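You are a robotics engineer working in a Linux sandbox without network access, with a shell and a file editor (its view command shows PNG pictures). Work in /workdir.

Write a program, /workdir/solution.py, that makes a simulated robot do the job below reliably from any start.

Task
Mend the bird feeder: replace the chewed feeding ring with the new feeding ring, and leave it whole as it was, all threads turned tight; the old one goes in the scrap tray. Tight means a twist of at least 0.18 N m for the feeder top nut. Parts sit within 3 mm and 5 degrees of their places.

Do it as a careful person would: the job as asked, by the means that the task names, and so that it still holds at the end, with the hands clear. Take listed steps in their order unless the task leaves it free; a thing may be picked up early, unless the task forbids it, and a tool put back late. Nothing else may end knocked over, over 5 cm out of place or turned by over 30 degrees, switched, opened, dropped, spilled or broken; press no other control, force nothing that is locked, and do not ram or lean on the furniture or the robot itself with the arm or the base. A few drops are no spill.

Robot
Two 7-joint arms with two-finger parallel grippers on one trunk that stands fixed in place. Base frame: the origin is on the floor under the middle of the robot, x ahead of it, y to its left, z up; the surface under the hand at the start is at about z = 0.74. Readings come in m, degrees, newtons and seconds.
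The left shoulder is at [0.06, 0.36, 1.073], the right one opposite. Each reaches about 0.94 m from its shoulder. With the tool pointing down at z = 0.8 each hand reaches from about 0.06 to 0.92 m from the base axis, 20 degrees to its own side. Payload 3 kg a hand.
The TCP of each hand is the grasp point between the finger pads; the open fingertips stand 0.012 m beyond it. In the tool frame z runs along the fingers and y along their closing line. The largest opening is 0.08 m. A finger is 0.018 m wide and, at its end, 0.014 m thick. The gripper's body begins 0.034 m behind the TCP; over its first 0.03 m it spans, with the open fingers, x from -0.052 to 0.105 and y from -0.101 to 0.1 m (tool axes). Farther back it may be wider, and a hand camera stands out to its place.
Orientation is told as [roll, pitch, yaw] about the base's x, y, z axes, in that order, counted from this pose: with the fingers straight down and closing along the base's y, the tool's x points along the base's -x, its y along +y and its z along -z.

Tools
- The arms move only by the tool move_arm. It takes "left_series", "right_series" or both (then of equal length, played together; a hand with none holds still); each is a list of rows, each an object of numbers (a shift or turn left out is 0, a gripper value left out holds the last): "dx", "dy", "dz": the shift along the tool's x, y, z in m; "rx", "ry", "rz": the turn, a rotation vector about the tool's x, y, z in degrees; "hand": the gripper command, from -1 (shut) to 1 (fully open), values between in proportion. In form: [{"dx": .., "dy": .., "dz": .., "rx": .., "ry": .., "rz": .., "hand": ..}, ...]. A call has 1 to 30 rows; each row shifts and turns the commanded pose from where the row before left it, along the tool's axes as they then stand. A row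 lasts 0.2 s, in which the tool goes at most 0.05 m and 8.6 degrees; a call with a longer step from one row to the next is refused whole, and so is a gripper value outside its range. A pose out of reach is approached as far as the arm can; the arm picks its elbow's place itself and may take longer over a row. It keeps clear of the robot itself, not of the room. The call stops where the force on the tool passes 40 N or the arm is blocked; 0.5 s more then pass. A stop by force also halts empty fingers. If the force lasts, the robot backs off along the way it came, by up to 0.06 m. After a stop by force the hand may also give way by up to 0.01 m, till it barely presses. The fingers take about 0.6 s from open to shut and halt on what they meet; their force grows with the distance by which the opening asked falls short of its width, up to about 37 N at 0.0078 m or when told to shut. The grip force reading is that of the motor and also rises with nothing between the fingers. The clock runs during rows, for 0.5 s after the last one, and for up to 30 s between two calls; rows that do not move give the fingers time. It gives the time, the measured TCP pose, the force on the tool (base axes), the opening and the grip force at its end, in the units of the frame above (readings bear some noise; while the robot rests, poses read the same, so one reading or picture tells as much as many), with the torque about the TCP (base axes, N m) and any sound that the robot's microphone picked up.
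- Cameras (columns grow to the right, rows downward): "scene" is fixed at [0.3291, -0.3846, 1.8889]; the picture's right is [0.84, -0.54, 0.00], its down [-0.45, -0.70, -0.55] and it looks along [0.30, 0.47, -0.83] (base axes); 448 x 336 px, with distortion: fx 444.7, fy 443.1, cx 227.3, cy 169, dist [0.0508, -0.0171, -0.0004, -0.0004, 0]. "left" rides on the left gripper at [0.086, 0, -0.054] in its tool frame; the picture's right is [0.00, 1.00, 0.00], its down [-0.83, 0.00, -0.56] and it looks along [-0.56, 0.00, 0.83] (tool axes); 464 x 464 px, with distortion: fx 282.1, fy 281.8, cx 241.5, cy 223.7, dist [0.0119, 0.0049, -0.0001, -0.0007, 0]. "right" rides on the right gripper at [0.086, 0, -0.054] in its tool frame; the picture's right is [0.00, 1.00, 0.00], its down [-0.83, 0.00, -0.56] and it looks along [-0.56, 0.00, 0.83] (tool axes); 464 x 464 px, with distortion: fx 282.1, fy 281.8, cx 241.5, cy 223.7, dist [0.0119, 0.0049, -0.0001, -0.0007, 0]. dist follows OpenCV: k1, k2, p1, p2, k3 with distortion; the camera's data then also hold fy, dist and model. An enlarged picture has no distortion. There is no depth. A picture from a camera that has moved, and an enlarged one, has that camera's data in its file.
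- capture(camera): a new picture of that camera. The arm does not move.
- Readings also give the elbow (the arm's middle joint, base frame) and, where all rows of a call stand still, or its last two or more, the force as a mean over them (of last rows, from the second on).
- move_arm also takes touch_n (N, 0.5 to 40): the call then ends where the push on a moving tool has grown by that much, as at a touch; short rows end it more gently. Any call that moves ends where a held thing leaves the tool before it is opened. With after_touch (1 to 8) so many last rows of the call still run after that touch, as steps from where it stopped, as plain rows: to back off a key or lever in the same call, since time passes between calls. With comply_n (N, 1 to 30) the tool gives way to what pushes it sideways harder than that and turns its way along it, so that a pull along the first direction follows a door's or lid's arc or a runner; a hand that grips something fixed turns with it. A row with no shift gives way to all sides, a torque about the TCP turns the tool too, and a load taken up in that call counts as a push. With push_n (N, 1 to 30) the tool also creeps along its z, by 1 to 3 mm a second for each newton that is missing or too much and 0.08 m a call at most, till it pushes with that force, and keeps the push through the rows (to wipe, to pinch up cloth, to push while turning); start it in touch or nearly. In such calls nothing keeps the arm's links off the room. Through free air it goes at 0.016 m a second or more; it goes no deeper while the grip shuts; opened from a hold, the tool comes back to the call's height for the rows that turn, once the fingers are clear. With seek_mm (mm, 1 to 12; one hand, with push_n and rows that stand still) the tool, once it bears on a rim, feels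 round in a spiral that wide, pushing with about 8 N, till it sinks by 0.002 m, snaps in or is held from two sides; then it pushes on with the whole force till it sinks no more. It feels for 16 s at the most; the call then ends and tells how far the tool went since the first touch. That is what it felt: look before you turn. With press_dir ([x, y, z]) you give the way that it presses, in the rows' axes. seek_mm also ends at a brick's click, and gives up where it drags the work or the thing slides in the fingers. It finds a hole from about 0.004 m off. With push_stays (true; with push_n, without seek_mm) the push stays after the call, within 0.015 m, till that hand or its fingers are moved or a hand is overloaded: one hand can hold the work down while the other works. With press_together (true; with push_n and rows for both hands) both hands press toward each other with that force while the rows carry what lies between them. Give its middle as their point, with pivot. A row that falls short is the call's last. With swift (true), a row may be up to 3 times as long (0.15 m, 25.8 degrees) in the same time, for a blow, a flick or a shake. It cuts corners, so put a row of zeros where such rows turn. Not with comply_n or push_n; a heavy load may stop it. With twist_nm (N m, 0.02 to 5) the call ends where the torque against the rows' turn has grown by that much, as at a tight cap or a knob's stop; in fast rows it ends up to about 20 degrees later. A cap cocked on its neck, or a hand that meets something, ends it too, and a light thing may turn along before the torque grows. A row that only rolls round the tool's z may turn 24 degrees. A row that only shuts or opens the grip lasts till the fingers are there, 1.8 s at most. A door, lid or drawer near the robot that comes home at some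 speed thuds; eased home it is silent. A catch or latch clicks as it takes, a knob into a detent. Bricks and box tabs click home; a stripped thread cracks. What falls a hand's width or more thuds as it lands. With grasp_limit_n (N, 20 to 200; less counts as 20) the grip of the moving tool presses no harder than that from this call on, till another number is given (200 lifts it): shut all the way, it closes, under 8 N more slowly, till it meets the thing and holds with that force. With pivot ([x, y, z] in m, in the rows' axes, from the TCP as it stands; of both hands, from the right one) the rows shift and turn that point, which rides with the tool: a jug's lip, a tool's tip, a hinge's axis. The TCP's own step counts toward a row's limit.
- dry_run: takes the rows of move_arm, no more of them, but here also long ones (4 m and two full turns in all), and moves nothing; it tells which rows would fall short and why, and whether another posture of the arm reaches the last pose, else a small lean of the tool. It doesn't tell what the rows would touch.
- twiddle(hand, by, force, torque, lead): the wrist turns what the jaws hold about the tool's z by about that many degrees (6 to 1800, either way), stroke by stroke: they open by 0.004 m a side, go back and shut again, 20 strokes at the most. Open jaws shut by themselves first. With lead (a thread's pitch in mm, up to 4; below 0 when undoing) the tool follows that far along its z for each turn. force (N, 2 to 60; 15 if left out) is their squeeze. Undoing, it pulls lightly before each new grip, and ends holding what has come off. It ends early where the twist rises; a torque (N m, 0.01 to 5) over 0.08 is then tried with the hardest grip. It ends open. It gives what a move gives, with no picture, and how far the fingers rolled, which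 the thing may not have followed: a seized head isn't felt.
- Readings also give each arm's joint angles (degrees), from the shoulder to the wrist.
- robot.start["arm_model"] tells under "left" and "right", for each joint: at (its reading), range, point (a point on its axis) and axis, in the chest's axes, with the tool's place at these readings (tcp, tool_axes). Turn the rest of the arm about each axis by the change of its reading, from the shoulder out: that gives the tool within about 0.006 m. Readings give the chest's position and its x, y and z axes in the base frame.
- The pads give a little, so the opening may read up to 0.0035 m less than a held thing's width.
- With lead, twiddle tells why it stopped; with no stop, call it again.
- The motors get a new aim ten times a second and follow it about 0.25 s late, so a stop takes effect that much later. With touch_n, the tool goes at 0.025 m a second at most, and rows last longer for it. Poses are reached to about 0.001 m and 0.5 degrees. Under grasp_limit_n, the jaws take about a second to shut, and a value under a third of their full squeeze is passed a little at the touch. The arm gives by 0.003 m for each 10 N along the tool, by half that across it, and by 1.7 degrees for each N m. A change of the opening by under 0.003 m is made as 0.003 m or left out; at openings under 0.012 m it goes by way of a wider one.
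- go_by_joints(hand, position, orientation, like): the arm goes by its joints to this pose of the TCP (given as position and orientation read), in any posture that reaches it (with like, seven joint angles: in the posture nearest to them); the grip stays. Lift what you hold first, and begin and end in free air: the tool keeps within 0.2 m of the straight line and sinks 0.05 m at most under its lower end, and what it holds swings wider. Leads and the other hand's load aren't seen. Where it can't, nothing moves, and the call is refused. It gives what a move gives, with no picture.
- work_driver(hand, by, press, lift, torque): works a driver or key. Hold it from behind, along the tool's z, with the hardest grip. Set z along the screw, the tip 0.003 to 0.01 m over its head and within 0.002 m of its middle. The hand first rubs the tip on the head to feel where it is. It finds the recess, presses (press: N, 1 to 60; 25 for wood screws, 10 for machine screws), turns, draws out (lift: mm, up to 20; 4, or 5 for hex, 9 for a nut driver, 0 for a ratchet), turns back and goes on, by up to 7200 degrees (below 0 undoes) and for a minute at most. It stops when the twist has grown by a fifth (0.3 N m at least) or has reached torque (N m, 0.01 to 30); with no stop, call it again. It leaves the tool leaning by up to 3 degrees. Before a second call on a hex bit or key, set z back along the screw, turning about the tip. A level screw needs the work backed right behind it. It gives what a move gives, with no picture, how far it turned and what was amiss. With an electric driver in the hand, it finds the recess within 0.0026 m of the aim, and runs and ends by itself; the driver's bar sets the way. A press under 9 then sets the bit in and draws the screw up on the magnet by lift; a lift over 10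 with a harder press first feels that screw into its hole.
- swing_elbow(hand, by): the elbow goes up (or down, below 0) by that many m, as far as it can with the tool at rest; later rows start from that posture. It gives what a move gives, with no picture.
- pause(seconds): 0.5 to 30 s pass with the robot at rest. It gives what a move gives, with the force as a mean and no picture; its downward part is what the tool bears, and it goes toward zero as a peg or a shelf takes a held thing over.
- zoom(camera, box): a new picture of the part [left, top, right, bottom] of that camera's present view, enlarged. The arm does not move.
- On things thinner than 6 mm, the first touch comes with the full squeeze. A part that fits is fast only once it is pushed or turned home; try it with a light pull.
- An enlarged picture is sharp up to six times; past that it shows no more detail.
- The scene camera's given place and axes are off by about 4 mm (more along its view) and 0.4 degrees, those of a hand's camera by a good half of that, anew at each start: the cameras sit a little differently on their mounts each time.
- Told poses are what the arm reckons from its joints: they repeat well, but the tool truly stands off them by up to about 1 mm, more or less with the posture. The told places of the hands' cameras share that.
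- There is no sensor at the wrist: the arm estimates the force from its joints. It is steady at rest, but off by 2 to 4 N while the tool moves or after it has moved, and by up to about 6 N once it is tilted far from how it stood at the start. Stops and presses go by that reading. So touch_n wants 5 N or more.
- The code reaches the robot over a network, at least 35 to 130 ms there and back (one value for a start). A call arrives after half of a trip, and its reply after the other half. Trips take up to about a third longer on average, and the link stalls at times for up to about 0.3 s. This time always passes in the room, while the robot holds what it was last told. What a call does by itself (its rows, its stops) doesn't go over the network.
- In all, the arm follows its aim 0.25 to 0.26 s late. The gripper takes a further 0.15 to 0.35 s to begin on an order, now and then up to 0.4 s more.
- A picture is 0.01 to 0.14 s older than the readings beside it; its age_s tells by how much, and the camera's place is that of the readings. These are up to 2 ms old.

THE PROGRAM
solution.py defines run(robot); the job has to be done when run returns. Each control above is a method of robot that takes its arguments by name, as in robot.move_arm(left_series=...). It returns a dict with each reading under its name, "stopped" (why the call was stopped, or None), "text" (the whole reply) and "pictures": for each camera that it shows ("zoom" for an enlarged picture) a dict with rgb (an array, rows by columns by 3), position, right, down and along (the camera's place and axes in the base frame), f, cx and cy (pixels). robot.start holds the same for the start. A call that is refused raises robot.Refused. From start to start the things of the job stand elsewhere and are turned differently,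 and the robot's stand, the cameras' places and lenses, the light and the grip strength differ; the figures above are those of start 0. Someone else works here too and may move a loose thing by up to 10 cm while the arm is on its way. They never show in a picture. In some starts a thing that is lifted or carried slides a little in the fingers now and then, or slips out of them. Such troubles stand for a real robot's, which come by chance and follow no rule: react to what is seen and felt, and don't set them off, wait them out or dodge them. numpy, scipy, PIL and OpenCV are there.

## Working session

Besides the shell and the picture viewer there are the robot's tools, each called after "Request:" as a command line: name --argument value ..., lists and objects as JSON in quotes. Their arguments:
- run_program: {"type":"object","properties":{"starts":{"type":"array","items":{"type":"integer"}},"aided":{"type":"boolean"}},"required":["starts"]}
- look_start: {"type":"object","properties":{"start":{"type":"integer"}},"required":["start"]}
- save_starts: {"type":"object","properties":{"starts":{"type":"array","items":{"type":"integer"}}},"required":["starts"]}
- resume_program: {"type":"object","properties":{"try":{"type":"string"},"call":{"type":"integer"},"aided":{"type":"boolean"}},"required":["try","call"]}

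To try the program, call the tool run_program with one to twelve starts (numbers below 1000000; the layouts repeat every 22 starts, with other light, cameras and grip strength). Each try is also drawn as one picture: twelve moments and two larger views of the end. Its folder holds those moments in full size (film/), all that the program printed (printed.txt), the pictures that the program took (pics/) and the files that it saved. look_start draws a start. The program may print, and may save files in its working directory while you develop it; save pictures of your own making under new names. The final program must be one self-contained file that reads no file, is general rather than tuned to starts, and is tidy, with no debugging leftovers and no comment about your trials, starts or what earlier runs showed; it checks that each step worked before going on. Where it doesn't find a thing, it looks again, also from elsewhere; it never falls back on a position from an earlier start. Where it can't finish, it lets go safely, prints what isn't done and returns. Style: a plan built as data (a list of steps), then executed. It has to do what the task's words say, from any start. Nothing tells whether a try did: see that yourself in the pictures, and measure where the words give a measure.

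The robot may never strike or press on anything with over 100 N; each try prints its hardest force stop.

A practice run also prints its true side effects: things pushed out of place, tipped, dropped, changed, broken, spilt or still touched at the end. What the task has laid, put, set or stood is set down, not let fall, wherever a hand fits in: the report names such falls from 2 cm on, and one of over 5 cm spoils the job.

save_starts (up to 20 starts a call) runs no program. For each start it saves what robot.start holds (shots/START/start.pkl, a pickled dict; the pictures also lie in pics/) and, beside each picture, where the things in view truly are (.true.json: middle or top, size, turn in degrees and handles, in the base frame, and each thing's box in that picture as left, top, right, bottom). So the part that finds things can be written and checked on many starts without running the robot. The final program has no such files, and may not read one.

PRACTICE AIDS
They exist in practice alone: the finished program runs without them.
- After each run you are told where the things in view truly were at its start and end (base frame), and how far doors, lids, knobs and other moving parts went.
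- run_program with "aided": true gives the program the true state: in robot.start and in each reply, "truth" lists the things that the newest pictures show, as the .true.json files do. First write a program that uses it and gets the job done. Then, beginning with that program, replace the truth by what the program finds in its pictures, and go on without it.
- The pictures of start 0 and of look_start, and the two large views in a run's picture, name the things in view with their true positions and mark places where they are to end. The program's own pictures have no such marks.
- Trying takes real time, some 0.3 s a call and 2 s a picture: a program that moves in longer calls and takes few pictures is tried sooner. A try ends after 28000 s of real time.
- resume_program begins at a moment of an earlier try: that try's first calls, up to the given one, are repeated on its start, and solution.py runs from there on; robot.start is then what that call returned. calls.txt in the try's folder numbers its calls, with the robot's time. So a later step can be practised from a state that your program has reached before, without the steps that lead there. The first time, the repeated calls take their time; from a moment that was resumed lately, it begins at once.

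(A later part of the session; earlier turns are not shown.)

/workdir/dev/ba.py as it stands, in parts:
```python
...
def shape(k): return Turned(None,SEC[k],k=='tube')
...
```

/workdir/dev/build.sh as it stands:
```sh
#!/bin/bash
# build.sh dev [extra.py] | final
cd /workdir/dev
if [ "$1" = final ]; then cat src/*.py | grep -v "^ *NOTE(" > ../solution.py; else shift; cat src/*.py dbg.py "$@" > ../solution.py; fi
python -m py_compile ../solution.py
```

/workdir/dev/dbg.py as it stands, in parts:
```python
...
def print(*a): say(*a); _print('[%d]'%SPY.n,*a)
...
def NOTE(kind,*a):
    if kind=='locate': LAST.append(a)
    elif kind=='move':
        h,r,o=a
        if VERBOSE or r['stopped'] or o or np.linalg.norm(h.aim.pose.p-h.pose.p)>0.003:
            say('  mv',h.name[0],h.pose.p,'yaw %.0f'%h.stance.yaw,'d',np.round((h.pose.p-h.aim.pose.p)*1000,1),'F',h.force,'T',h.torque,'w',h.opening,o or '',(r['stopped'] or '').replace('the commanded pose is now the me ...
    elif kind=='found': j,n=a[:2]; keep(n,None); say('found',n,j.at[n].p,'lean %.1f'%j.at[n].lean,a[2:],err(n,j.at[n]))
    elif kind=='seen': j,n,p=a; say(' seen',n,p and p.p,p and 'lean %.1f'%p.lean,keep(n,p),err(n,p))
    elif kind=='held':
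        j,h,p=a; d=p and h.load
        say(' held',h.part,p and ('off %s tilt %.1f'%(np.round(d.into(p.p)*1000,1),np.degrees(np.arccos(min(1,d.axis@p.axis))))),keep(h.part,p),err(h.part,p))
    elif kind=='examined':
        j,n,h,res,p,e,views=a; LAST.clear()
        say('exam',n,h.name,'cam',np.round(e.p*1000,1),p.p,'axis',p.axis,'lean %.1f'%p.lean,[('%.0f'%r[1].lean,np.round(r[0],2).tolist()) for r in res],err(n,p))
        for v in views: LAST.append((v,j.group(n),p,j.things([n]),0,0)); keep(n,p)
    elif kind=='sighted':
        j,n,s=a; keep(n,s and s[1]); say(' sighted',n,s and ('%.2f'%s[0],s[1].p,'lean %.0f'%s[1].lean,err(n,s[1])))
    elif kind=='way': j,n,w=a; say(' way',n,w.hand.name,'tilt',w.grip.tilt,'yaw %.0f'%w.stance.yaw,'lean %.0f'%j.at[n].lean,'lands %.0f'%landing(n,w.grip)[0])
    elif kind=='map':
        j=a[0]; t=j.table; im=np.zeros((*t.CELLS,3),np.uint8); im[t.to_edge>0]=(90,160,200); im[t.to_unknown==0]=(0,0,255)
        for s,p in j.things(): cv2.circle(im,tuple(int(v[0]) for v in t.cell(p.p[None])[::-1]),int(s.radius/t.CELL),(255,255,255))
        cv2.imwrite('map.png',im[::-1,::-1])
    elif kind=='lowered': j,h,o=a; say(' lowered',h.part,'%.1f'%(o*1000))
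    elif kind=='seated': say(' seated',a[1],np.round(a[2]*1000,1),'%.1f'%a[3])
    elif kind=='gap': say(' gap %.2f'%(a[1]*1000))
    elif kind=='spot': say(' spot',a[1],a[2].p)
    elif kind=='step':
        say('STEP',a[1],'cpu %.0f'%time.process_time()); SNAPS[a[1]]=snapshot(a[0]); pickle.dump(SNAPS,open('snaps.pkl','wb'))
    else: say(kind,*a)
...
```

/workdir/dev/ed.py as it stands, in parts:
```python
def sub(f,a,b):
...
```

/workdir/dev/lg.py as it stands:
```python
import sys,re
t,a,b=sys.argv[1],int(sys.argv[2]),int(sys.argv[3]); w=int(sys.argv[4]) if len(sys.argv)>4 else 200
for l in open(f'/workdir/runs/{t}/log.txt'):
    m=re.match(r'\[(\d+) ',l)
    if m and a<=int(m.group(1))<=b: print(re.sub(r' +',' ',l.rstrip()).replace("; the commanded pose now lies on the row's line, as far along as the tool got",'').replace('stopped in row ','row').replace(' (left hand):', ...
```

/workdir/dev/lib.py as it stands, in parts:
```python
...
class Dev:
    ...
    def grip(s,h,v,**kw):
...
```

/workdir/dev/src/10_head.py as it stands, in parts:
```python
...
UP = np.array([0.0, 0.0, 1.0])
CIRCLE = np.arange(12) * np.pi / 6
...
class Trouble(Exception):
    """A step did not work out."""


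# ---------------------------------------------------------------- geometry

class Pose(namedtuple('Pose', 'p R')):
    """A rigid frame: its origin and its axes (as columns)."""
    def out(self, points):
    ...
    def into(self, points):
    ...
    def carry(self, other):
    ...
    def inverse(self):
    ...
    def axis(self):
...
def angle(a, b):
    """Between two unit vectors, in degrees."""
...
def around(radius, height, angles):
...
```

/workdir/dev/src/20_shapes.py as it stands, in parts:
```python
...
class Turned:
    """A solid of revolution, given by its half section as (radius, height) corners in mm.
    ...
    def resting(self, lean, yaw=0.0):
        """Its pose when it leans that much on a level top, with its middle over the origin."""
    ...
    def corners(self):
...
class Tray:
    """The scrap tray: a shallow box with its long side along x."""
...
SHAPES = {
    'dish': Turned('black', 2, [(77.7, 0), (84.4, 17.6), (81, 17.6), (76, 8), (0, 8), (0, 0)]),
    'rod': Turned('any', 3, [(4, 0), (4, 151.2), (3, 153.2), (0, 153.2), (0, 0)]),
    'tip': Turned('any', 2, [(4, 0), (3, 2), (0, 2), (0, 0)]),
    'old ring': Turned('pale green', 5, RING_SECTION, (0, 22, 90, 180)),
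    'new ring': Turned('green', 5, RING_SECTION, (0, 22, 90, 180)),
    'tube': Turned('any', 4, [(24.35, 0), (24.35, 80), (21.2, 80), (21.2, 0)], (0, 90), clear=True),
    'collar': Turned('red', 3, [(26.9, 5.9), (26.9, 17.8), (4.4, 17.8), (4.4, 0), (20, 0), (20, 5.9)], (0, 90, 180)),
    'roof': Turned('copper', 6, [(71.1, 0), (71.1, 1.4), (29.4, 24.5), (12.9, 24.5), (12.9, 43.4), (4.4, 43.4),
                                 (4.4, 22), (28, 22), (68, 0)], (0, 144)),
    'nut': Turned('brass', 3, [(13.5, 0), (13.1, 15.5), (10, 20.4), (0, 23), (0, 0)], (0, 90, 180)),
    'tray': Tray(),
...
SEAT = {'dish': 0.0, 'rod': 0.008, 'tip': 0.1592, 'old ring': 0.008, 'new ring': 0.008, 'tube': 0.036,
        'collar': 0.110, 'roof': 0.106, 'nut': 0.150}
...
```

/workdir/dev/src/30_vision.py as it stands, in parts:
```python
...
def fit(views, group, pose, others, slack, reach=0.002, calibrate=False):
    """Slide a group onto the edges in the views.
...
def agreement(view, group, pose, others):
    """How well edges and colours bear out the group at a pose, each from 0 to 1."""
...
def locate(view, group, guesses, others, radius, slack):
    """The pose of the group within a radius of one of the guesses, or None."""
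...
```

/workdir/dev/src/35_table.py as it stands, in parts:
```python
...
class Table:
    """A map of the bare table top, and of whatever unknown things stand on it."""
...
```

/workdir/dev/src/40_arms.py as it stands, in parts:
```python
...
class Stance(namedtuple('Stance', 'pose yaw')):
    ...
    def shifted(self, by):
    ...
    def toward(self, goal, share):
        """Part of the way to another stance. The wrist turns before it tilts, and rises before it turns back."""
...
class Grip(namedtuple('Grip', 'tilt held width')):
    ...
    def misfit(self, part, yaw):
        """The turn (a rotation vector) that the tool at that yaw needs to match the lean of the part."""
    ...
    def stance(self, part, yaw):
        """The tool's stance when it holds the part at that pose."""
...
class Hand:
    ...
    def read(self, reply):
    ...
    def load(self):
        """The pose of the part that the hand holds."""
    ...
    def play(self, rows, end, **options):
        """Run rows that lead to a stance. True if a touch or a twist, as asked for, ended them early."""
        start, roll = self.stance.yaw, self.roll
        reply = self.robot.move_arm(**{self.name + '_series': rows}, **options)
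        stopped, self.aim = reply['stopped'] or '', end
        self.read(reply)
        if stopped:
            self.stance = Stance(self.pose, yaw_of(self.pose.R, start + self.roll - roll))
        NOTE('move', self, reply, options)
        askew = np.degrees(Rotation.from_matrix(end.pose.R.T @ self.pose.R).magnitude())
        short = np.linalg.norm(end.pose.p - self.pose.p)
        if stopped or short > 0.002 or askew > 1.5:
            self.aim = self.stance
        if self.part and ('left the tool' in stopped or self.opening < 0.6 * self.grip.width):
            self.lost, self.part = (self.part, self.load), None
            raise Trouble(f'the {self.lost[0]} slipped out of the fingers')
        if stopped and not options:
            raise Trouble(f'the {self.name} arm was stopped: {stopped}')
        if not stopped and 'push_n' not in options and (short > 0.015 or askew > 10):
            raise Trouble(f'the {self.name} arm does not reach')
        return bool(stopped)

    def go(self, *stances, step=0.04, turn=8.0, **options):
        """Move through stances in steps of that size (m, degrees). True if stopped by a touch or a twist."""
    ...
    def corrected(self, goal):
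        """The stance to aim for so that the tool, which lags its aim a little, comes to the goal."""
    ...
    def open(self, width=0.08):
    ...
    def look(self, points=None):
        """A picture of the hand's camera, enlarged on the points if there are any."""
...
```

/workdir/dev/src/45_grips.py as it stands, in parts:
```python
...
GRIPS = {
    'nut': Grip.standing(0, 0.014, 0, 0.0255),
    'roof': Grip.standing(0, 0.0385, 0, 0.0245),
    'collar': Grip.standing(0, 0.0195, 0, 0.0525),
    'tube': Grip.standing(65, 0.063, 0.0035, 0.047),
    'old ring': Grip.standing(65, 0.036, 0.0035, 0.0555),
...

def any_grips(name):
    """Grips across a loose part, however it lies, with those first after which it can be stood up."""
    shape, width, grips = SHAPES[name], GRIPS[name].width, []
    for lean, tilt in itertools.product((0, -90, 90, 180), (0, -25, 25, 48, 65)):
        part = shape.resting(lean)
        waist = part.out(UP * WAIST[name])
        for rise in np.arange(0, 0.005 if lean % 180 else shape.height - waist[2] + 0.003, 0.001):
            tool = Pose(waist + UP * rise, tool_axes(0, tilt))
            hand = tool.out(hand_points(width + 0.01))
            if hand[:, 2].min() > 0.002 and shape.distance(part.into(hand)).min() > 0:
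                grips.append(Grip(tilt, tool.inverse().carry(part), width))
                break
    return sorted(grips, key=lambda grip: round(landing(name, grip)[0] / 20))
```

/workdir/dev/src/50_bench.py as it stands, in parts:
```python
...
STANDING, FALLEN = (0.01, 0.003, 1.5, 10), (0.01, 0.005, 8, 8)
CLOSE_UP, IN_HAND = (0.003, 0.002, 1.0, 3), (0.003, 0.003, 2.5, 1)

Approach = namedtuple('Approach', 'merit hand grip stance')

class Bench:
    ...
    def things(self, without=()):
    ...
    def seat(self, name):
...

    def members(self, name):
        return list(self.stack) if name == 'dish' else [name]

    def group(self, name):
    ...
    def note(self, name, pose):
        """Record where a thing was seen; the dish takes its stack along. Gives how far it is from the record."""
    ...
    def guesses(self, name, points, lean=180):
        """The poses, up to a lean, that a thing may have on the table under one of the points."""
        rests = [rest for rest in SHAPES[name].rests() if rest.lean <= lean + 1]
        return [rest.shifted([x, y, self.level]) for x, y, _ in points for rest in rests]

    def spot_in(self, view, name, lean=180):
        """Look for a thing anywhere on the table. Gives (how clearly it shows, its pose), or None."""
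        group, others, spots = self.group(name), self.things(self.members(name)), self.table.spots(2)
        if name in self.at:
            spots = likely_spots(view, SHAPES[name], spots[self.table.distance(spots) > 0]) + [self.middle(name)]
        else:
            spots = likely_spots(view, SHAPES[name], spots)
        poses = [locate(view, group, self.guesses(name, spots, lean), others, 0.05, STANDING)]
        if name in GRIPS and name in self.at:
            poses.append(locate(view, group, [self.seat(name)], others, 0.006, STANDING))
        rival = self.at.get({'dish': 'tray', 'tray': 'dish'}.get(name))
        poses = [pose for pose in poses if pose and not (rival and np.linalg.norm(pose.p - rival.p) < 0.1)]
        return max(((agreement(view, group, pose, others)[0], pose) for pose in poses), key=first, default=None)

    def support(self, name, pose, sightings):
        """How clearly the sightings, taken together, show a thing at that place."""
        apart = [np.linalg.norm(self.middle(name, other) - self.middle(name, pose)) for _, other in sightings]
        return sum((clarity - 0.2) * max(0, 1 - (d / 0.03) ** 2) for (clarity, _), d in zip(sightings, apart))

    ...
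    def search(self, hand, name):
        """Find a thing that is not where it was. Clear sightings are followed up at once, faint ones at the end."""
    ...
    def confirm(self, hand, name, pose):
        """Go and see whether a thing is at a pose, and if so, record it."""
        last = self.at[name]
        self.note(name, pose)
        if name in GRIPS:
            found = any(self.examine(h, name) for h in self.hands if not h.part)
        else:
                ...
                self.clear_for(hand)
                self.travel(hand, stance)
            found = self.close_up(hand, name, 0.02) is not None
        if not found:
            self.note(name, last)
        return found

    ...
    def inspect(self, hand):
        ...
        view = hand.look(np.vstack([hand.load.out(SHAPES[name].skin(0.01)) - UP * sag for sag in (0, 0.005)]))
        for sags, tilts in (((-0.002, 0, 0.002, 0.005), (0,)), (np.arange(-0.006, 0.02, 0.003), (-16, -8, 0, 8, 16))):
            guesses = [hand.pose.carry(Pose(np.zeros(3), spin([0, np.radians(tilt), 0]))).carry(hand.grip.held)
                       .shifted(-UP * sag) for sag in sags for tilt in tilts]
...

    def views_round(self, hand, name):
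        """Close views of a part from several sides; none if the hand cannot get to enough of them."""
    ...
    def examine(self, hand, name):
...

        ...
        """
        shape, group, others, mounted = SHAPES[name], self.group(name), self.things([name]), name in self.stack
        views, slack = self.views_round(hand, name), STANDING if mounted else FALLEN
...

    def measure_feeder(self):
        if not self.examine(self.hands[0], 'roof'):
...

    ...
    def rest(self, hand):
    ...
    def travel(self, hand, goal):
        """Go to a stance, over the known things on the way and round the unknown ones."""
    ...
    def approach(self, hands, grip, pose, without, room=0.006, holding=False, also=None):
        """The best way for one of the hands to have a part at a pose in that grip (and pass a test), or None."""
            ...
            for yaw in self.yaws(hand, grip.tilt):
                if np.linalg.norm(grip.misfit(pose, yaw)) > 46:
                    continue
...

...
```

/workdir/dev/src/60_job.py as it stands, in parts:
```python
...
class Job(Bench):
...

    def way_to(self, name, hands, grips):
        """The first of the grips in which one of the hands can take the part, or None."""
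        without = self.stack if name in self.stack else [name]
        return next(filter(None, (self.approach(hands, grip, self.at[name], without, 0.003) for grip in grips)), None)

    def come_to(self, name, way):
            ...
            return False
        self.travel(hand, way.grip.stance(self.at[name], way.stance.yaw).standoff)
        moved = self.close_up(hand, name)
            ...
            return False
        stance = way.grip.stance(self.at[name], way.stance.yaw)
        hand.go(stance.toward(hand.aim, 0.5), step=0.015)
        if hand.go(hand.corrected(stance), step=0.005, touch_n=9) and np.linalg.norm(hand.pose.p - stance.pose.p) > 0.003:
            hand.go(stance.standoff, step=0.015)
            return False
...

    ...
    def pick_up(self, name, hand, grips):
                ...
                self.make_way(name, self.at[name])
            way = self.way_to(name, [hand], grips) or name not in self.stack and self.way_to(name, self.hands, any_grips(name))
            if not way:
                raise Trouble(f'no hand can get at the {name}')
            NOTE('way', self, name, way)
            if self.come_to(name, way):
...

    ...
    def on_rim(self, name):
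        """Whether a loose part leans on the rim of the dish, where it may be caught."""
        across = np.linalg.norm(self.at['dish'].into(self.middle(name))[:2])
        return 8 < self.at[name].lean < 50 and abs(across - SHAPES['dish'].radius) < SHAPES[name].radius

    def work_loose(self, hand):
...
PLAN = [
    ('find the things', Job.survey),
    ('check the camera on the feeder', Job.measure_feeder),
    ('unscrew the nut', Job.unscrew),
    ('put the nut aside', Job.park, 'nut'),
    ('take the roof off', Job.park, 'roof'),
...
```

View /workdir/dev/m.png

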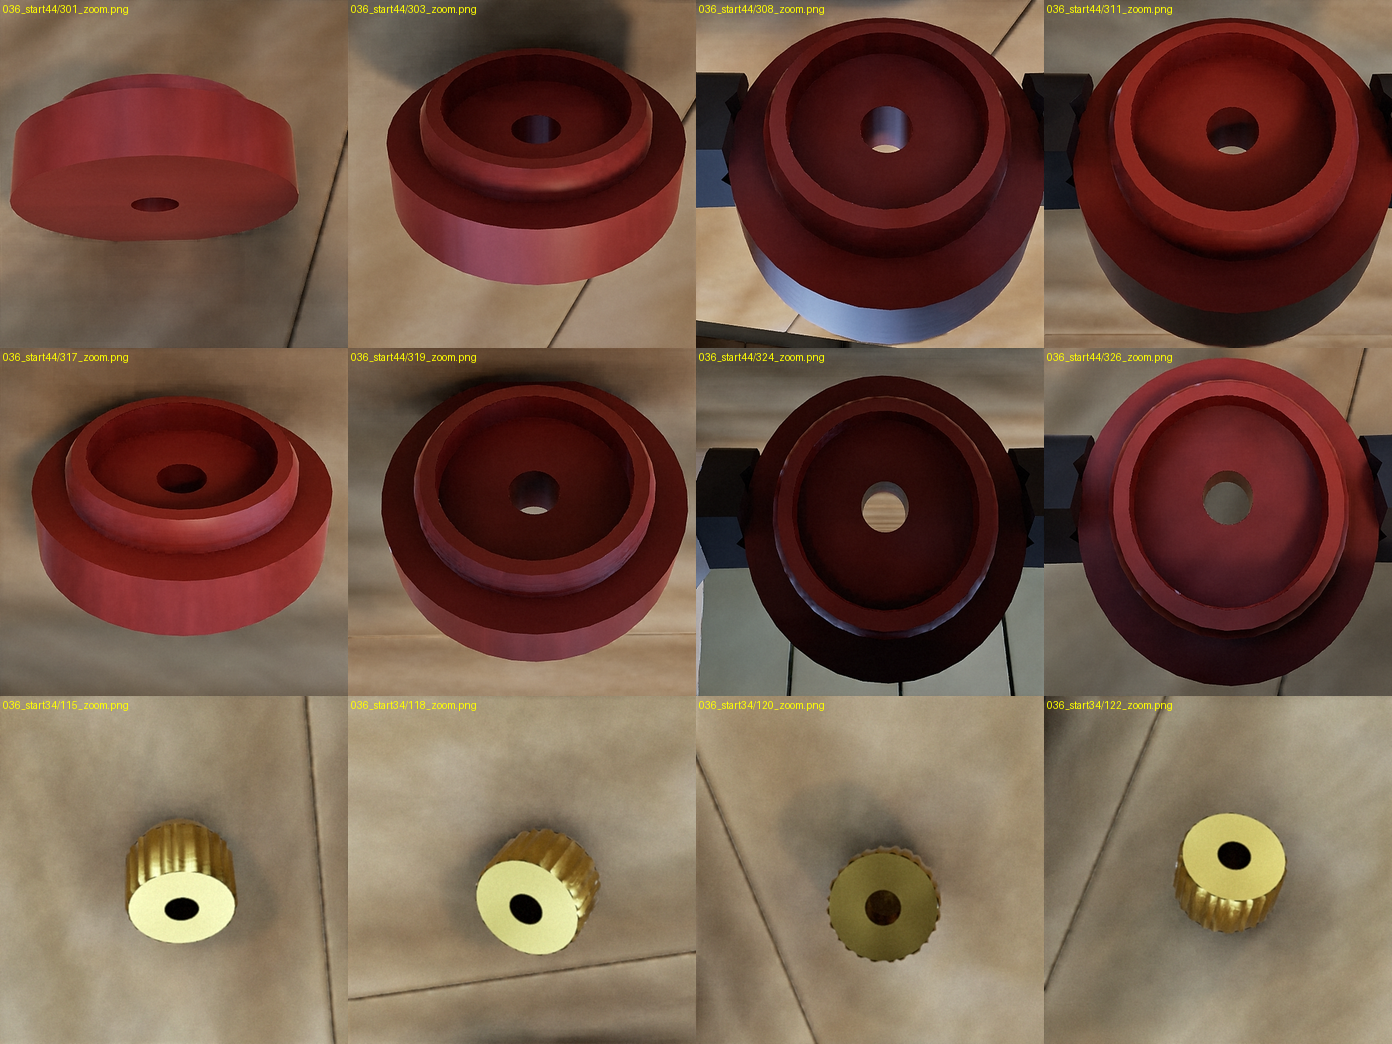

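```bash
cd /workdir/dev && cat > /tmp/e.py <<'EOF'
import sys; sys.path.insert(0,'/workdir/dev')
from ed import sub
sub('20_shapes.py', '''    'collar': Turned('red', 3, [(26.9, 5.9), (26.9, 17.8), (4.4, 17.8), (4.4, 0), (20, 0), (20, 5.9)], (0, 90, 180)),
''', '''    'collar': Turned('red', 6, [(16.5, 0), (19.2, 0), (20.8, 5.9), (26.9, 5.9), (26.9, 17.8), (4.4, 17.8),
                                (4.4, 5.9), (16.5, 5.9)], (0, 90, 180)),
''')
sub('20_shapes.py', "Turned('brass', 3, [(13.5, 0), (13.1, 15.5), (10, 20.4), (0, 23), (0, 0)], (0, 90, 180))",
    "Turned('brass', 4, [(4.2, 0), (13.5, 0), (13.1, 15.5), (10, 20.4), (0, 23), (0, 0)], (0, 90, 158))")
sub('10_head.py', '''    """A step did not work out."""
''', '''    """A step did not work out."""


class OutOfReach(Trouble):
    """An arm stayed short of where it was sent."""
''')
s=open('/workdir/dev/src/40_arms.py').read()
s=s.replace("raise Trouble(f'the {self.name} arm does not reach')","raise OutOfReach(f'the {self.name} arm does not reach')")
open('/workdir/dev/src/40_arms.py','w').write(s)
sub('45_grips.py', '''def any_grips(name):
    """Grips across a loose part, however it lies, with those first after which it can be stood up."""
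''', '''def any_grips(name, lean):
    """Grips across a loose part that lies at a lean, with those first after which it can be stood up."""
''')
sub('45_grips.py', '''    for lean, tilt in itertools.product((0, -90, 90, 180), (0, -25, 25, 48, 65)):
        part = shape.resting(lean)
''', '''    on_end = not 10 < lean < 170
    for way, tilt in itertools.product([round(lean / 180) * 180] if on_end else [-lean, lean], (0, -25, 25, 48, 65)):
        part = shape.resting(way)
''')
sub('45_grips.py', "np.arange(0, 0.005 if lean % 180 else shape.height - waist[2] + 0.003, 0.001)",
    "np.arange(0, shape.height - waist[2] + 0.003 if on_end else 0.005, 0.001)")
sub('50_bench.py', "grip.misfit(pose, yaw)) > 46:", "grip.misfit(pose, yaw)) > 35:")
sub('50_bench.py', '''    def members(self, name):''', '''    def off_axis(self, point):
        """How far a point is from the feeder's axis."""
        return np.linalg.norm(self.at['dish'].into(point)[:2])

    def ground(self, name, point):
        """The height of what a loose part at a point lies on: the floor of the dish or the tray, or the table."""
        for vessel, floor in (('dish', SEAT['rod']), ('tray', Tray.floor)):
            if name in GRIPS and vessel in self.at and np.linalg.norm((point - self.at[vessel].p)[:2]) < 0.06:
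                return self.level + floor
        return self.level

    def members(self, name):''')
sub('50_bench.py', "return [rest.shifted([x, y, self.level]) for x, y, _ in points for rest in rests]",
    "return [rest.shifted([*point[:2], self.ground(name, point)]) for point in points for rest in rests]")
sub('50_bench.py', '''        rival = self.at.get({'dish': 'tray', 'tray': 'dish'}.get(name))
        poses = [pose for pose in poses if pose and not (rival and np.linalg.norm(pose.p - rival.p) < 0.1)]
''', '''        poses = [pose for pose in poses if pose and not self.mistaken(name, pose)]
''')
sub('50_bench.py', '''    def support(self, name, pose, sightings):''', '''    def mistaken(self, name, pose):
        """Whether a sighting lies on the other thing that looks much the same."""
        other = LOOKALIKE.get(name)
        return other in self.at and (np.linalg.norm(self.middle(name, pose) - self.middle(other))
                                     < 1.2 * SHAPES[other].radius)

    def support(self, name, pose, sightings):''')
sub('50_bench.py', '''Approach = namedtuple(''', '''LOOKALIKE = {'dish': 'tray', 'tray': 'dish', 'old ring': 'new ring', 'new ring': 'old ring'}

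Approach = namedtuple(''')
sub('50_bench.py', '''IN_HAND = (0.003, 0.002, 1.0, 3), (0.003, 0.003, 2.5, 1)

LOOKALIKE''', '''IN_HAND = (0.003, 0.002, 1.0, 3), (0.003, 0.003, 2.5, 1)
LOOKALIKE''')
sub('50_bench.py', '''        for sags, tilts in (((-0.002, 0, 0.002, 0.005), (0,)), (np.arange(-0.006, 0.02, 0.003), (-16, -8, 0, 8, 16))):
''', '''        for sags, tilts in (((-0.002, 0, 0.002, 0.005), (0,)), (np.arange(-0.006, 0.02, 0.003), range(-24, 25, 8))):
''')
sub('50_bench.py', '''            self.travel(hand, stance)
            views.append(hand.look(middle + around(SHAPES[name].size + 0.02, 0.0, CIRCLE)))
''', '''            with contextlib.suppress(OutOfReach):
                self.travel(hand, stance)
            views.append(hand.look(middle + around(SHAPES[name].size + 0.02, 0.0, CIRCLE)))
''')
s=open('/workdir/dev/src/50_bench.py').read()
a=s.index("        shape, group, others, mounted = SHAPES[name], self.group(name)"); b=s.index("    def measure_feeder")
s=s[:a]+'''        shape, group, others = SHAPES[name], self.group(name), self.things([name])
        mounted, on_rod = name in self.stack, self.off_axis(self.middle(name)) < 0.02
        if on_rod and not mounted:
            self.at[name] = self.seat(name)
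        views, slack = self.views_round(hand, name), STANDING if mounted else FALLEN
        guesses = [self.at[name].shifted(UP * lift) for lift in (-0.008, -0.004, 0, 0.004, 0.008)]
        guesses += [] if on_rod else self.guesses(name, [self.middle(name)])
        seen = [p for p in (locate(view, group, guesses, others, 0.025, slack) for view in views) if p]
        if len(seen) < 2:
            return False
        middle, results = np.median([self.middle(name, p) for p in seen], axis=0), []
        leans = [p.R for p in seen] + [p.R * [1, -1, -1] for p in seen if max(shape.leans) > 150 and not on_rod]
        for k, R in enumerate(leans):
            if any(angle(R[:, 2], other[:, 2]) < 10 for other in leans[:k]):
                continue
            pose, trial = Pose(middle - R[:, 2] * shape.height / 2, R), [copy.copy(view) for view in views]
            for reach in np.minimum((0.01, 0.005, 0.002), shape.radius / 3):
                pose, error = fit(trial, group, pose, others, slack, reach, not hand.mount_error)
            clarities = np.sort([agreement(view, group, pose, others)[0] for view in trial])
            afloat = 0 if on_rod else abs(pose.out(shape.corners())[:, 2].min() - self.ground(name, middle))
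            results.append((clarities.mean() - 20 * max(0, afloat - 0.002), clarities, pose, error))
        _, clarities, pose, error = max(results, key=first)
        NOTE('examined', self, name, hand, results, pose, error, views)
        if clarities[-3] < 0.4:
            return False
        hand.mount_error = error
        if mounted:
            self.note('dish', pose.carry(self.at[name].inverse()).carry(self.at['dish']))
        else:
            self.note(name, pose)
            self.stack += [name] * bool(on_rod)
        return True

'''+s[b:]
open('/workdir/dev/src/50_bench.py','w').write(s)
sub('60_job.py', '''    def way_to(self, name, hands, grips):''', '''    def gripped(self, name):
        """The pose in which the fingers will have a part. They square up a nut that rocks on its dome."""
        if name == 'nut' and self.at[name].lean > 140:
            return SHAPES[name].resting(180).shifted([*self.middle(name)[:2], self.ground(name, self.middle(name))])
        return self.at[name]

    def way_to(self, name, hands, grips):''')
sub('60_job.py', '''        return next(filter(None, (self.approach(hands, grip, self.at[name], without, 0.003) for grip in grips)), None)
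''', '''        ways = (self.approach(hands, grip, self.gripped(name), without, 0.003) for grip in grips)
        return next(filter(None, ways), None)
''')
sub('60_job.py', "self.travel(hand, way.grip.stance(self.at[name], way.stance.yaw).standoff)", "self.travel(hand, way.grip.stance(self.gripped(name), way.stance.yaw).standoff)")
sub('60_job.py', '''        stance = way.grip.stance(self.at[name], way.stance.yaw)
        hand.go(stance.toward(hand.aim, 0.5), step=0.015)
        if hand.go(hand.corrected(stance), step=0.005, touch_n=9) and np.linalg.norm(hand.pose.p - stance.pose.p) > 0.003:
''', '''        stance = way.grip.stance(self.gripped(name), way.stance.yaw)
        hand.go(stance.toward(hand.aim, 0.5), step=0.015)
        touched = hand.go(hand.corrected(stance), step=0.005, touch_n=9)
        if touched and np.linalg.norm(hand.pose.p - stance.pose.p) > 0.003:
''')
sub('60_job.py', '''            way = self.way_to(name, [hand], grips) or name not in self.stack and self.way_to(name, self.hands, any_grips(name))
''', '''            way = self.way_to(name, [hand], grips)
            if not way and name not in self.stack:
                way = self.way_to(name, self.hands, any_grips(name, self.gripped(name).lean))
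''')
sub('60_job.py', '''        across = np.linalg.norm(self.at['dish'].into(self.middle(name))[:2])
        return 8 < self.at[name].lean < 50 and abs(across - SHAPES['dish'].radius) < SHAPES[name].radius
''', '''        beyond = self.off_axis(self.middle(name)) - SHAPES['dish'].radius
        return 8 < self.at[name].lean < 50 and abs(beyond) < SHAPES[name].radius
''')
EOF
python /tmp/e.py; sed -i "s/\[('%.0f'%r\[1\].lean,np.round(r\[0\],2).tolist()) for r in res\]/[('%.0f'%r[2].lean,round(float(r[0]),2),round(float(r[1][-3]),2)) for r in res]/" dbg.py; ./build.sh dev x5.py; cat vis.py | head -30; cat t6.py | head -40; cat mkres.py
```

```text
import glob,json,os,sys,pickle,time
from PIL import Image
for f in sorted(glob.glob('/workdir/dev/src/[1-6]*.py')): exec(compile(open(f).read(),f,'exec'))
np.set_printoptions(precision=4,suppress=True,linewidth=200)
def loadpic(base):
    p=json.load(open(base+'.json')); p['rgb']=np.array(Image.open(base+'.png').convert('RGB')); return p
def overlay(view,model,others=[],k=2,col=(0,255,255)):
    im=cv2.resize(view.rgb.astype(np.uint8),None,fx=k,fy=k,interpolation=cv2.INTER_CUBIC)
    pts,n=view.outline(model,others)
    for u in view.pixels(pts): cv2.circle(im,tuple(np.round(((u+0.5)*k-0.5)*4).astype(int).tolist()),4,col,-1,cv2.LINE_AA,2)
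    return im
def sheet(ims,out,cols=3):
    h=max(i.shape[0] for i in ims);w=max(i.shape[1] for i in ims)
    W=np.zeros((h*((len(ims)+cols-1)//cols),w*cols,3),np.uint8)
    for k,i in enumerate(ims): W[h*(k//cols):h*(k//cols)+i.shape[0],w*(k%cols):w*(k%cols)+i.shape[1]]=i
    Image.fromarray(W).save(out)
def toolpose(d,h): return Pose(np.array(d[h+'_position']),Rotation.from_euler('xyz',d[h+'_orientation'],degrees=True).as_matrix()@FINGERS_DOWN)
def NOTE(*a): pass
import sys
from vis import *
def restore(t,title):
    snaps=pickle.load(open(f'/workdir/runs/{t}/snaps.pkl','rb')); S=snaps[[k for k in snaps if title in k][0]]
    class R: start=S['start']; Refused=Exception
    job=Job(R)
    job.at={k:Pose(np.array(p),np.array(R)) for k,(p,R) in S['at'].items()}; job.stack=S['stack']; job.level=S['level']
    job.table=Table.__new__(Table); job.table.__dict__.update(S['table'])
    job.hands=[next(h for h in job.hands if h.name==d['name']) for d in S['hands']]
    for h,d in zip(job.hands,S['hands']):
        h.part=d['part']; h.grip=d['grip'] and Grip(d['grip'][0],Pose(*d['grip'][1]),d['grip'][2]); h.mount_error=d['me'] and Pose(*d['me'])
        h.aim=h.stance=Stance(Pose(*d['aim']),d['yaw']); h.pose=h.aim.pose
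    return job
"""mkres.py TRY 'step title' [last title] -> res.py (dev harness to resume at a step)"""
import sys,pickle,zlib,base64,re,glob
import numpy as np
t,title=sys.argv[1:3]; last=sys.argv[3] if len(sys.argv)>3 else None
snaps=pickle.load(open(f'/workdir/runs/{t}/snaps.pkl','rb'))
title=[k for k in snaps if title in k][0]; s=snaps[title]
if 'start' not in s:
    st=pickle.load(open('/workdir/shots/%s/start.pkl'%re.search(r'start(\d+)',t).group(1),'rb')); st.pop('truth',None)
    for p in st['pictures'].values(): p['rgb']=np.zeros_like(p['rgb'])
    s['start']=st
blob=base64.b85encode(zlib.compress(pickle.dumps(s))).decode()
open('res.py','w').write(f'''
import zlib,base64
S=pickle.loads(zlib.decompress(base64.b85decode({blob!r})))
_Job=Job
def restore(robot):
    now=robot.start; robot.start=S['start']; job=_Job(robot); robot.n=S['n']
    job.at={{k:Pose(np.array(p),np.array(R)) for k,(p,R) in S['at'].items()}}; job.stack=S['stack']; job.level=S['level']
    job.table=Table.__new__(Table); job.table.__dict__.update(S['table'])
    job.__dict__.update(S.get('more',{{}}))
    job.hands=[next(h for h in job.hands if h.name==d['name']) for d in S['hands']]
    for h,d in zip(job.hands,S['hands']):
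        h.part=d['part']; h.grip=d['grip'] and Grip(d['grip'][0],Pose(*d['grip'][1]),d['grip'][2]); h.mount_error=d['me'] and Pose(*d['me'])
        h.aim=Stance(h.pose,d['yaw']); h.read(now); h.aim=Stance(Pose(*d['aim']),d['yaw']) if 'aim' in d else h.stance
    return job
_k=[i for i,p in enumerate(PLAN) if p[0]=={title!r}][0]
_l=[i for i,p in enumerate(PLAN) if {last!r} and {last!r} in p[0]]
PLAN[:]=PLAN[_k:(_l[0]+1 if _l else None)]
class _Maker:
    def __call__(s,robot): return restore(robot)
    def __getattr__(s,k): return getattr(_Job,k)
Job=_Maker()
''')
print('resume',t,'call',s['n'],title)
```

```bash
cd /workdir/dev && sed -n 86,90p ../runs/036_start34/calls.txt | cut -c1-200; cat > mkdrop.py <<'EOF'
"""mkdrop.py TRY:CALL ... -> res.py: resume right after the slip reported at CALL, and finish that step (+N more)"""
import sys,pickle,zlib,base64,re
ALL=[]
for a in sys.argv[1:]:
    t,call,*more=a.split(':'); call=int(call); log=open(f'/workdir/runs/{t}/log.txt').read()
    m=re.search(r'\[%d (\d+)s\] Trouble: the (.*) slipped'%call,log)
    snaps=pickle.load(open(f'/workdir/runs/{t}/snaps.pkl','rb'))
    title=max((k for k in snaps if snaps[k]['n']<=call),key=lambda k:(snaps[k]['n'],list(snaps).index(k)))
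    s=snaps[title]; s.update(title=title,clock=int(m.group(1)),lost=m.group(2),n=call,steps=int(more[0]) if more else 1); ALL.append(s); print(t,call,title,m.group(2))
blob=base64.b85encode(zlib.compress(pickle.dumps(ALL))).decode()
open('res.py','w').write(f'''
import zlib,base64
ALL=pickle.loads(zlib.decompress(base64.b85decode({blob!r})))
_Job=Job; _run2=run
def run(robot):
    global S
    S=min(ALL,key=lambda s:abs(s['clock']-robot.start['clock'])); k=[p[0] for p in PLAN].index(S['title'])
    PLAN[:]=[('recover',_Job.recover)]+PLAN[k:k+S['steps']]
    _run2(robot)
def restore(robot):
    now=robot.start; robot.start=S['start']; job=_Job(robot); robot.n=S['n']
    job.at={{k:Pose(np.array(p),np.array(R)) for k,(p,R) in S['at'].items()}}; job.stack=[n for n in S['stack'] if n!=S['lost']]; job.level=S['level']
    job.table=Table.__new__(Table); job.table.__dict__.update(S['table'])
    job.hands=[next(h for h in job.hands if h.name==d['name']) for d in S['hands']]
    for h,d in zip(job.hands,S['hands']):
        h.mount_error=d['me'] and Pose(*d['me']); h.read(now); h.aim=h.stance
        if h.opening<0.01: h.lost=(S['lost'],h.pose)
    return job
class _Maker:
    def __call__(s,robot): return restore(robot)
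    def __getattr__(s,k): return getattr(_Job,k)
Job=_Maker()
''')
EOF
python mkdrop.py 036_start34:88 036_start54:334 036_start46:211 036_start57:244:2 036_start44:235:2 && ./build.sh dev res.py
```

```text
86 167.8 s move_arm
87 169.4 s move_arm
88 170.2 s move_arm
89 172.2 s move_arm
90 173.9 s move_arm
036_start34 88 put the nut aside nut
036_start54 334 screw the nut on tight nut
036_start46 211 take the chewed ring off old ring
036_start57 244 put the new ring on new ring
036_start44 235 put the collar on collar
```

Request:
resume_program --try "036_start34" --call 88 --aided true

```text
start 34: the program ran to its end; ended at 241 s after 34 calls; force stops 0; side effects: none; picture: runs/037_start34/film.png
truly, at the start (base frame, m): bird feeder dish middle [0.723, -0.044, 0.821], turned -114.0 degrees; new feeding ring middle [0.774, 0.275, 0.758], turned -87.0 degrees; seed tube middle [0.723, -0.044, 0.816], turned -114.0 degrees; feeder roof middle [0.723, -0.044, 0.868], turned -114.0 degrees; feeder top nut middle [0.723, -0.044, 0.902], turned -114.0 degrees; chewed feeding ring middle [0.723, -0.044, 0.766], turned -114.0 degrees; feeder scrap top [0.75, -0.28, 0.744], turned -90.0 degrees
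truly, at the end (base frame, m): bird feeder dish middle [0.723, -0.043, 0.821], turned -112.0 degrees; new feeding ring middle [0.774, 0.275, 0.758], turned -87.0 degrees; seed tube middle [0.724, -0.043, 0.816], turned -113.0 degrees; feeder roof middle [0.724, -0.043, 0.868], turned -115.0 degrees; feeder top nut middle [0.559, 0.01, 0.753], turned 55.0 degrees; chewed feeding ring middle [0.724, -0.043, 0.766], turned -113.0 degrees; feeder scrap top [0.75, -0.28, 0.744], turned -90.0 degrees
[108] Trouble: the nut does not show between the fingers.
[110] Trouble: the nut does not show between the fingers.
[112] Trouble: the nut does not show between the fingers.
[114] Trouble: the nut does not show between the fingers.
[116] Trouble: the nut does not show between the fingers.
[122] Not done: put the nut aside.
```

Request:
resume_program --try "036_start57" --call 244 --aided true

```text
start 57: the program ran to its end; ended at 524 s after 58 calls; force stops 0; side effects: none; picture: runs/038_start57/film.png
truly, at the start (base frame, m): bird feeder dish middle [0.533, 0.207, 0.821], turned -175.0 degrees; new feeding ring middle [0.671, 0.237, 0.758], turned -116.0 degrees; seed tube middle [0.533, 0.207, 0.816], turned -175.0 degrees; feeder roof middle [0.533, 0.207, 0.868], turned -175.0 degrees; feeder top nut middle [0.533, 0.207, 0.902], turned -175.0 degrees; chewed feeding ring middle [0.533, 0.207, 0.766], turned -175.0 degrees; feeder scrap top [0.6, -0.23, 0.744], turned -90.0 degrees; scrap tray middle [0.6, -0.23, 0.755], turned -90.0 degrees
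truly, at the end (base frame, m): bird feeder dish middle [0.536, 0.206, 0.821], turned -172.0 degrees; new feeding ring middle [0.535, 0.206, 0.766], turned -140.0 degrees; seed tube middle [0.536, 0.206, 0.816], turned -166.0 degrees; tube collar middle [0.613, 0.366, 0.766], turned -101.0 degrees; feeder roof middle [0.44, 0.389, 0.762], turned 179.0 degrees; feeder top nut middle [0.4, 0.129, 0.752], turned -39.0 degrees; chewed feeding ring middle [0.62, -0.011, 0.758], turned 169.0 degrees; feeder scrap top [0.6, -0.23, 0.744], turned -90.0 degrees; bird feeder leaflet middle [0.872, -0.01, 0.873], turned -96.0 degrees; scrap tray middle [0.6, -0.23, 0.755], turned -90.0 degrees
[302] The feeder is mended and the chewed ring is in the scrap tray.
```

Request:
resume_program --try "036_start54" --call 334 --aided true

```text
start 54: the program ran to its end; ended at 651 s after 32 calls; force stops 0; side effects: feeder ring old was dropped, not set down; picture: runs/039_start54/film.png
truly, at the start (base frame, m): bird feeder dish middle [0.663, 0.045, 0.821], turned -137.0 degrees; new feeding ring middle [0.721, 0.284, 0.758], turned -94.0 degrees; seed tube middle [0.663, 0.045, 0.816], turned -137.0 degrees; feeder roof middle [0.663, 0.045, 0.868], turned -137.0 degrees; feeder top nut middle [0.663, 0.045, 0.902], turned -137.0 degrees; chewed feeding ring middle [0.663, 0.045, 0.766], turned -137.0 degrees; feeder scrap top [0.7, -0.28, 0.744], turned -90.0 degrees; scrap tray middle [0.7, -0.28, 0.755], turned -90.0 degrees
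truly, at the end (base frame, m): bird feeder dish middle [0.665, 0.041, 0.821], turned -136.0 degrees; new feeding ring middle [0.664, 0.041, 0.766], turned -99.0 degrees; seed tube middle [0.665, 0.041, 0.816], turned -132.0 degrees; feeder roof middle [0.665, 0.042, 0.868], turned -135.0 degrees; feeder top nut middle [0.763, 0.041, 0.752], turned -110.0 degrees; chewed feeding ring middle [0.608, 0.289, 0.768], turned -145.0 degrees; feeder scrap top [0.7, -0.28, 0.744], turned -90.0 degrees
[365] Trouble: no hand can get at the nut.
[365] Trouble: no hand can get at the nut.
[365] Trouble: no hand can get at the nut.
[365] Trouble: no hand can get at the nut.
[365] Trouble: no hand can get at the nut.
[366] Not done: screw the nut on tight.
```

```bash
cd /workdir/dev && python lg.py 037_start34 88 110 200 | sed 's/array//g'; python lg.py 038_start57 244 302 170 | grep -E "exam|sighted|seated|way"; python lg.py 039_start54 334 366 200 | grep -E "exam|sighted nut \(" | sed 's/array//g'; python -c "
import cv2; im=cv2.imread('/workdir/runs/037_start34/fits0.jpg'); print(im.shape); cv2.imwrite('m.png',im[:620])"
```

```text
[88 0s] STEP recover cpu 1
[91 174s] sighted nut ('0.79', ([ 0.5766, -0.0357, 0.7635]), 'lean 158', 'err [-2.3 1.7 0.4] tilt 157 yaw -17.0')
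[99 194s] exam nut left cam [-0.9 0.2 -0.7] [ 0.5767 -0.0363 0.7637] axis [ 0.0165 0.4298 -0.9028] lean 154.5 [('155', 0.77, 0.71), ('22', 0.2, 0.26)] err [-1.1 1.9 0.8] tilt 157 yaw -17.0
[99 194s] STEP put the nut aside cpu 9
[99 194s] way nut left tilt -25 yaw 0 lean 155 lands 104
[101 203s] seen nut [ 0.5754 -0.0364 0.7646] lean 155.2 0.64/0.91 err [-2.5 1.7 1.7] tilt 157 yaw -17.0
[103 207s] mv l [ 0.5758 -0.0323 0.7578] yaw -0 d [0.8 0.4 0. ] F [-2.5 -1.5 -0.7] T [ 0.11 -0.44 -0.07] w 0.08 {'touch_n': 9}
[105 211s] mv l [ 0.5759 -0.0319 0.7694] yaw -0 d [ 0.9 0.8 -0.4] F [-1.2 -1.2 -2.8] T [-0.04 -0.31 -0.32] w 0.0285 {'touch_n': 12}
[106 211s] held nut None 0.20/0.73 0.13/0.76 -0.01/0.86
[106 211s] held nut off [-5.9 0.4 3.4] tilt 16.6 0.38/0.73 0.24/0.87 0.23/0.80 err [ 0.4 -0.6 -3.5] tilt 159 yaw -19.0
[106 211s] spot nut [0.56 0.01 0.7408]
[108 219s] held nut None 0.16/0.59 0.18/0.57 0.11/0.79
[108 219s] held nut None 0.18/0.82 0.18/0.86 0.14/0.97
[108 219s] Trouble: the nut does not show between the fingers.
[108 219s] spot nut [0.56 0.01 0.7408]
[110 221s] held nut None 0.17/0.55 0.18/0.58 0.13/0.94
[110 221s] held nut None 0.21/0.82 0.16/0.82 0.16/0.73
[110 221s] Trouble: the nut does not show between the fingers.
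[110 221s] spot nut [0.56 0.01 0.7408]
[247 433s] sighted new ring ('0.83', array([0.5369, 0.2073, 0.7499]), 'lean 1', 'err [0.9 0.1 1.9] tilt 0 yaw -140.0')
[256 453s] exam new ring left cam [ 0.9 -0.6 3.3] [0.537 0.2068 0.7493] axis [-0.004 0.0003 1. ] lean 0.2 [('0', 0.9, 0.89)] err [ 1. -0.2 1.3] tilt 0 yaw -140.0
[256 453s] way new ring left tilt 65 yaw 100 lean 0 lands 0
[281 491s] seated new ring [-0.5 -0.3 -1.6] 0.0
[281 491s] way tube left tilt 65 yaw 120 lean 0 lands 0
[302 524s] seated tube [ 0.6 0.4 -1.1] 0.0
[337 576s] sighted nut ('0.63', ([0.6654, 0.0408, 0.8904]), 'lean 0', 'err [-97.7 -0.3 150.4] tilt 157 yaw -110.0')
[357 621s] sighted nut ('0.78', ([0.7623, 0.0344, 0.7631]), 'lean 158', 'err [-3. -2.7 -0. ] tilt 157 yaw -110.0')
[365 640s] exam nut left cam [-1. -3.2 0.6] [0.7617 0.036 0.7633] axis [ 0.0578 0.3937 -0.9174] lean 156.5 [('157', 0.53, 0.61), ('23', 0.33, 0.41)] err [-0.6 -0.3 0.3] tilt 157 yaw -110.0
(1240, 1860, 3)
```

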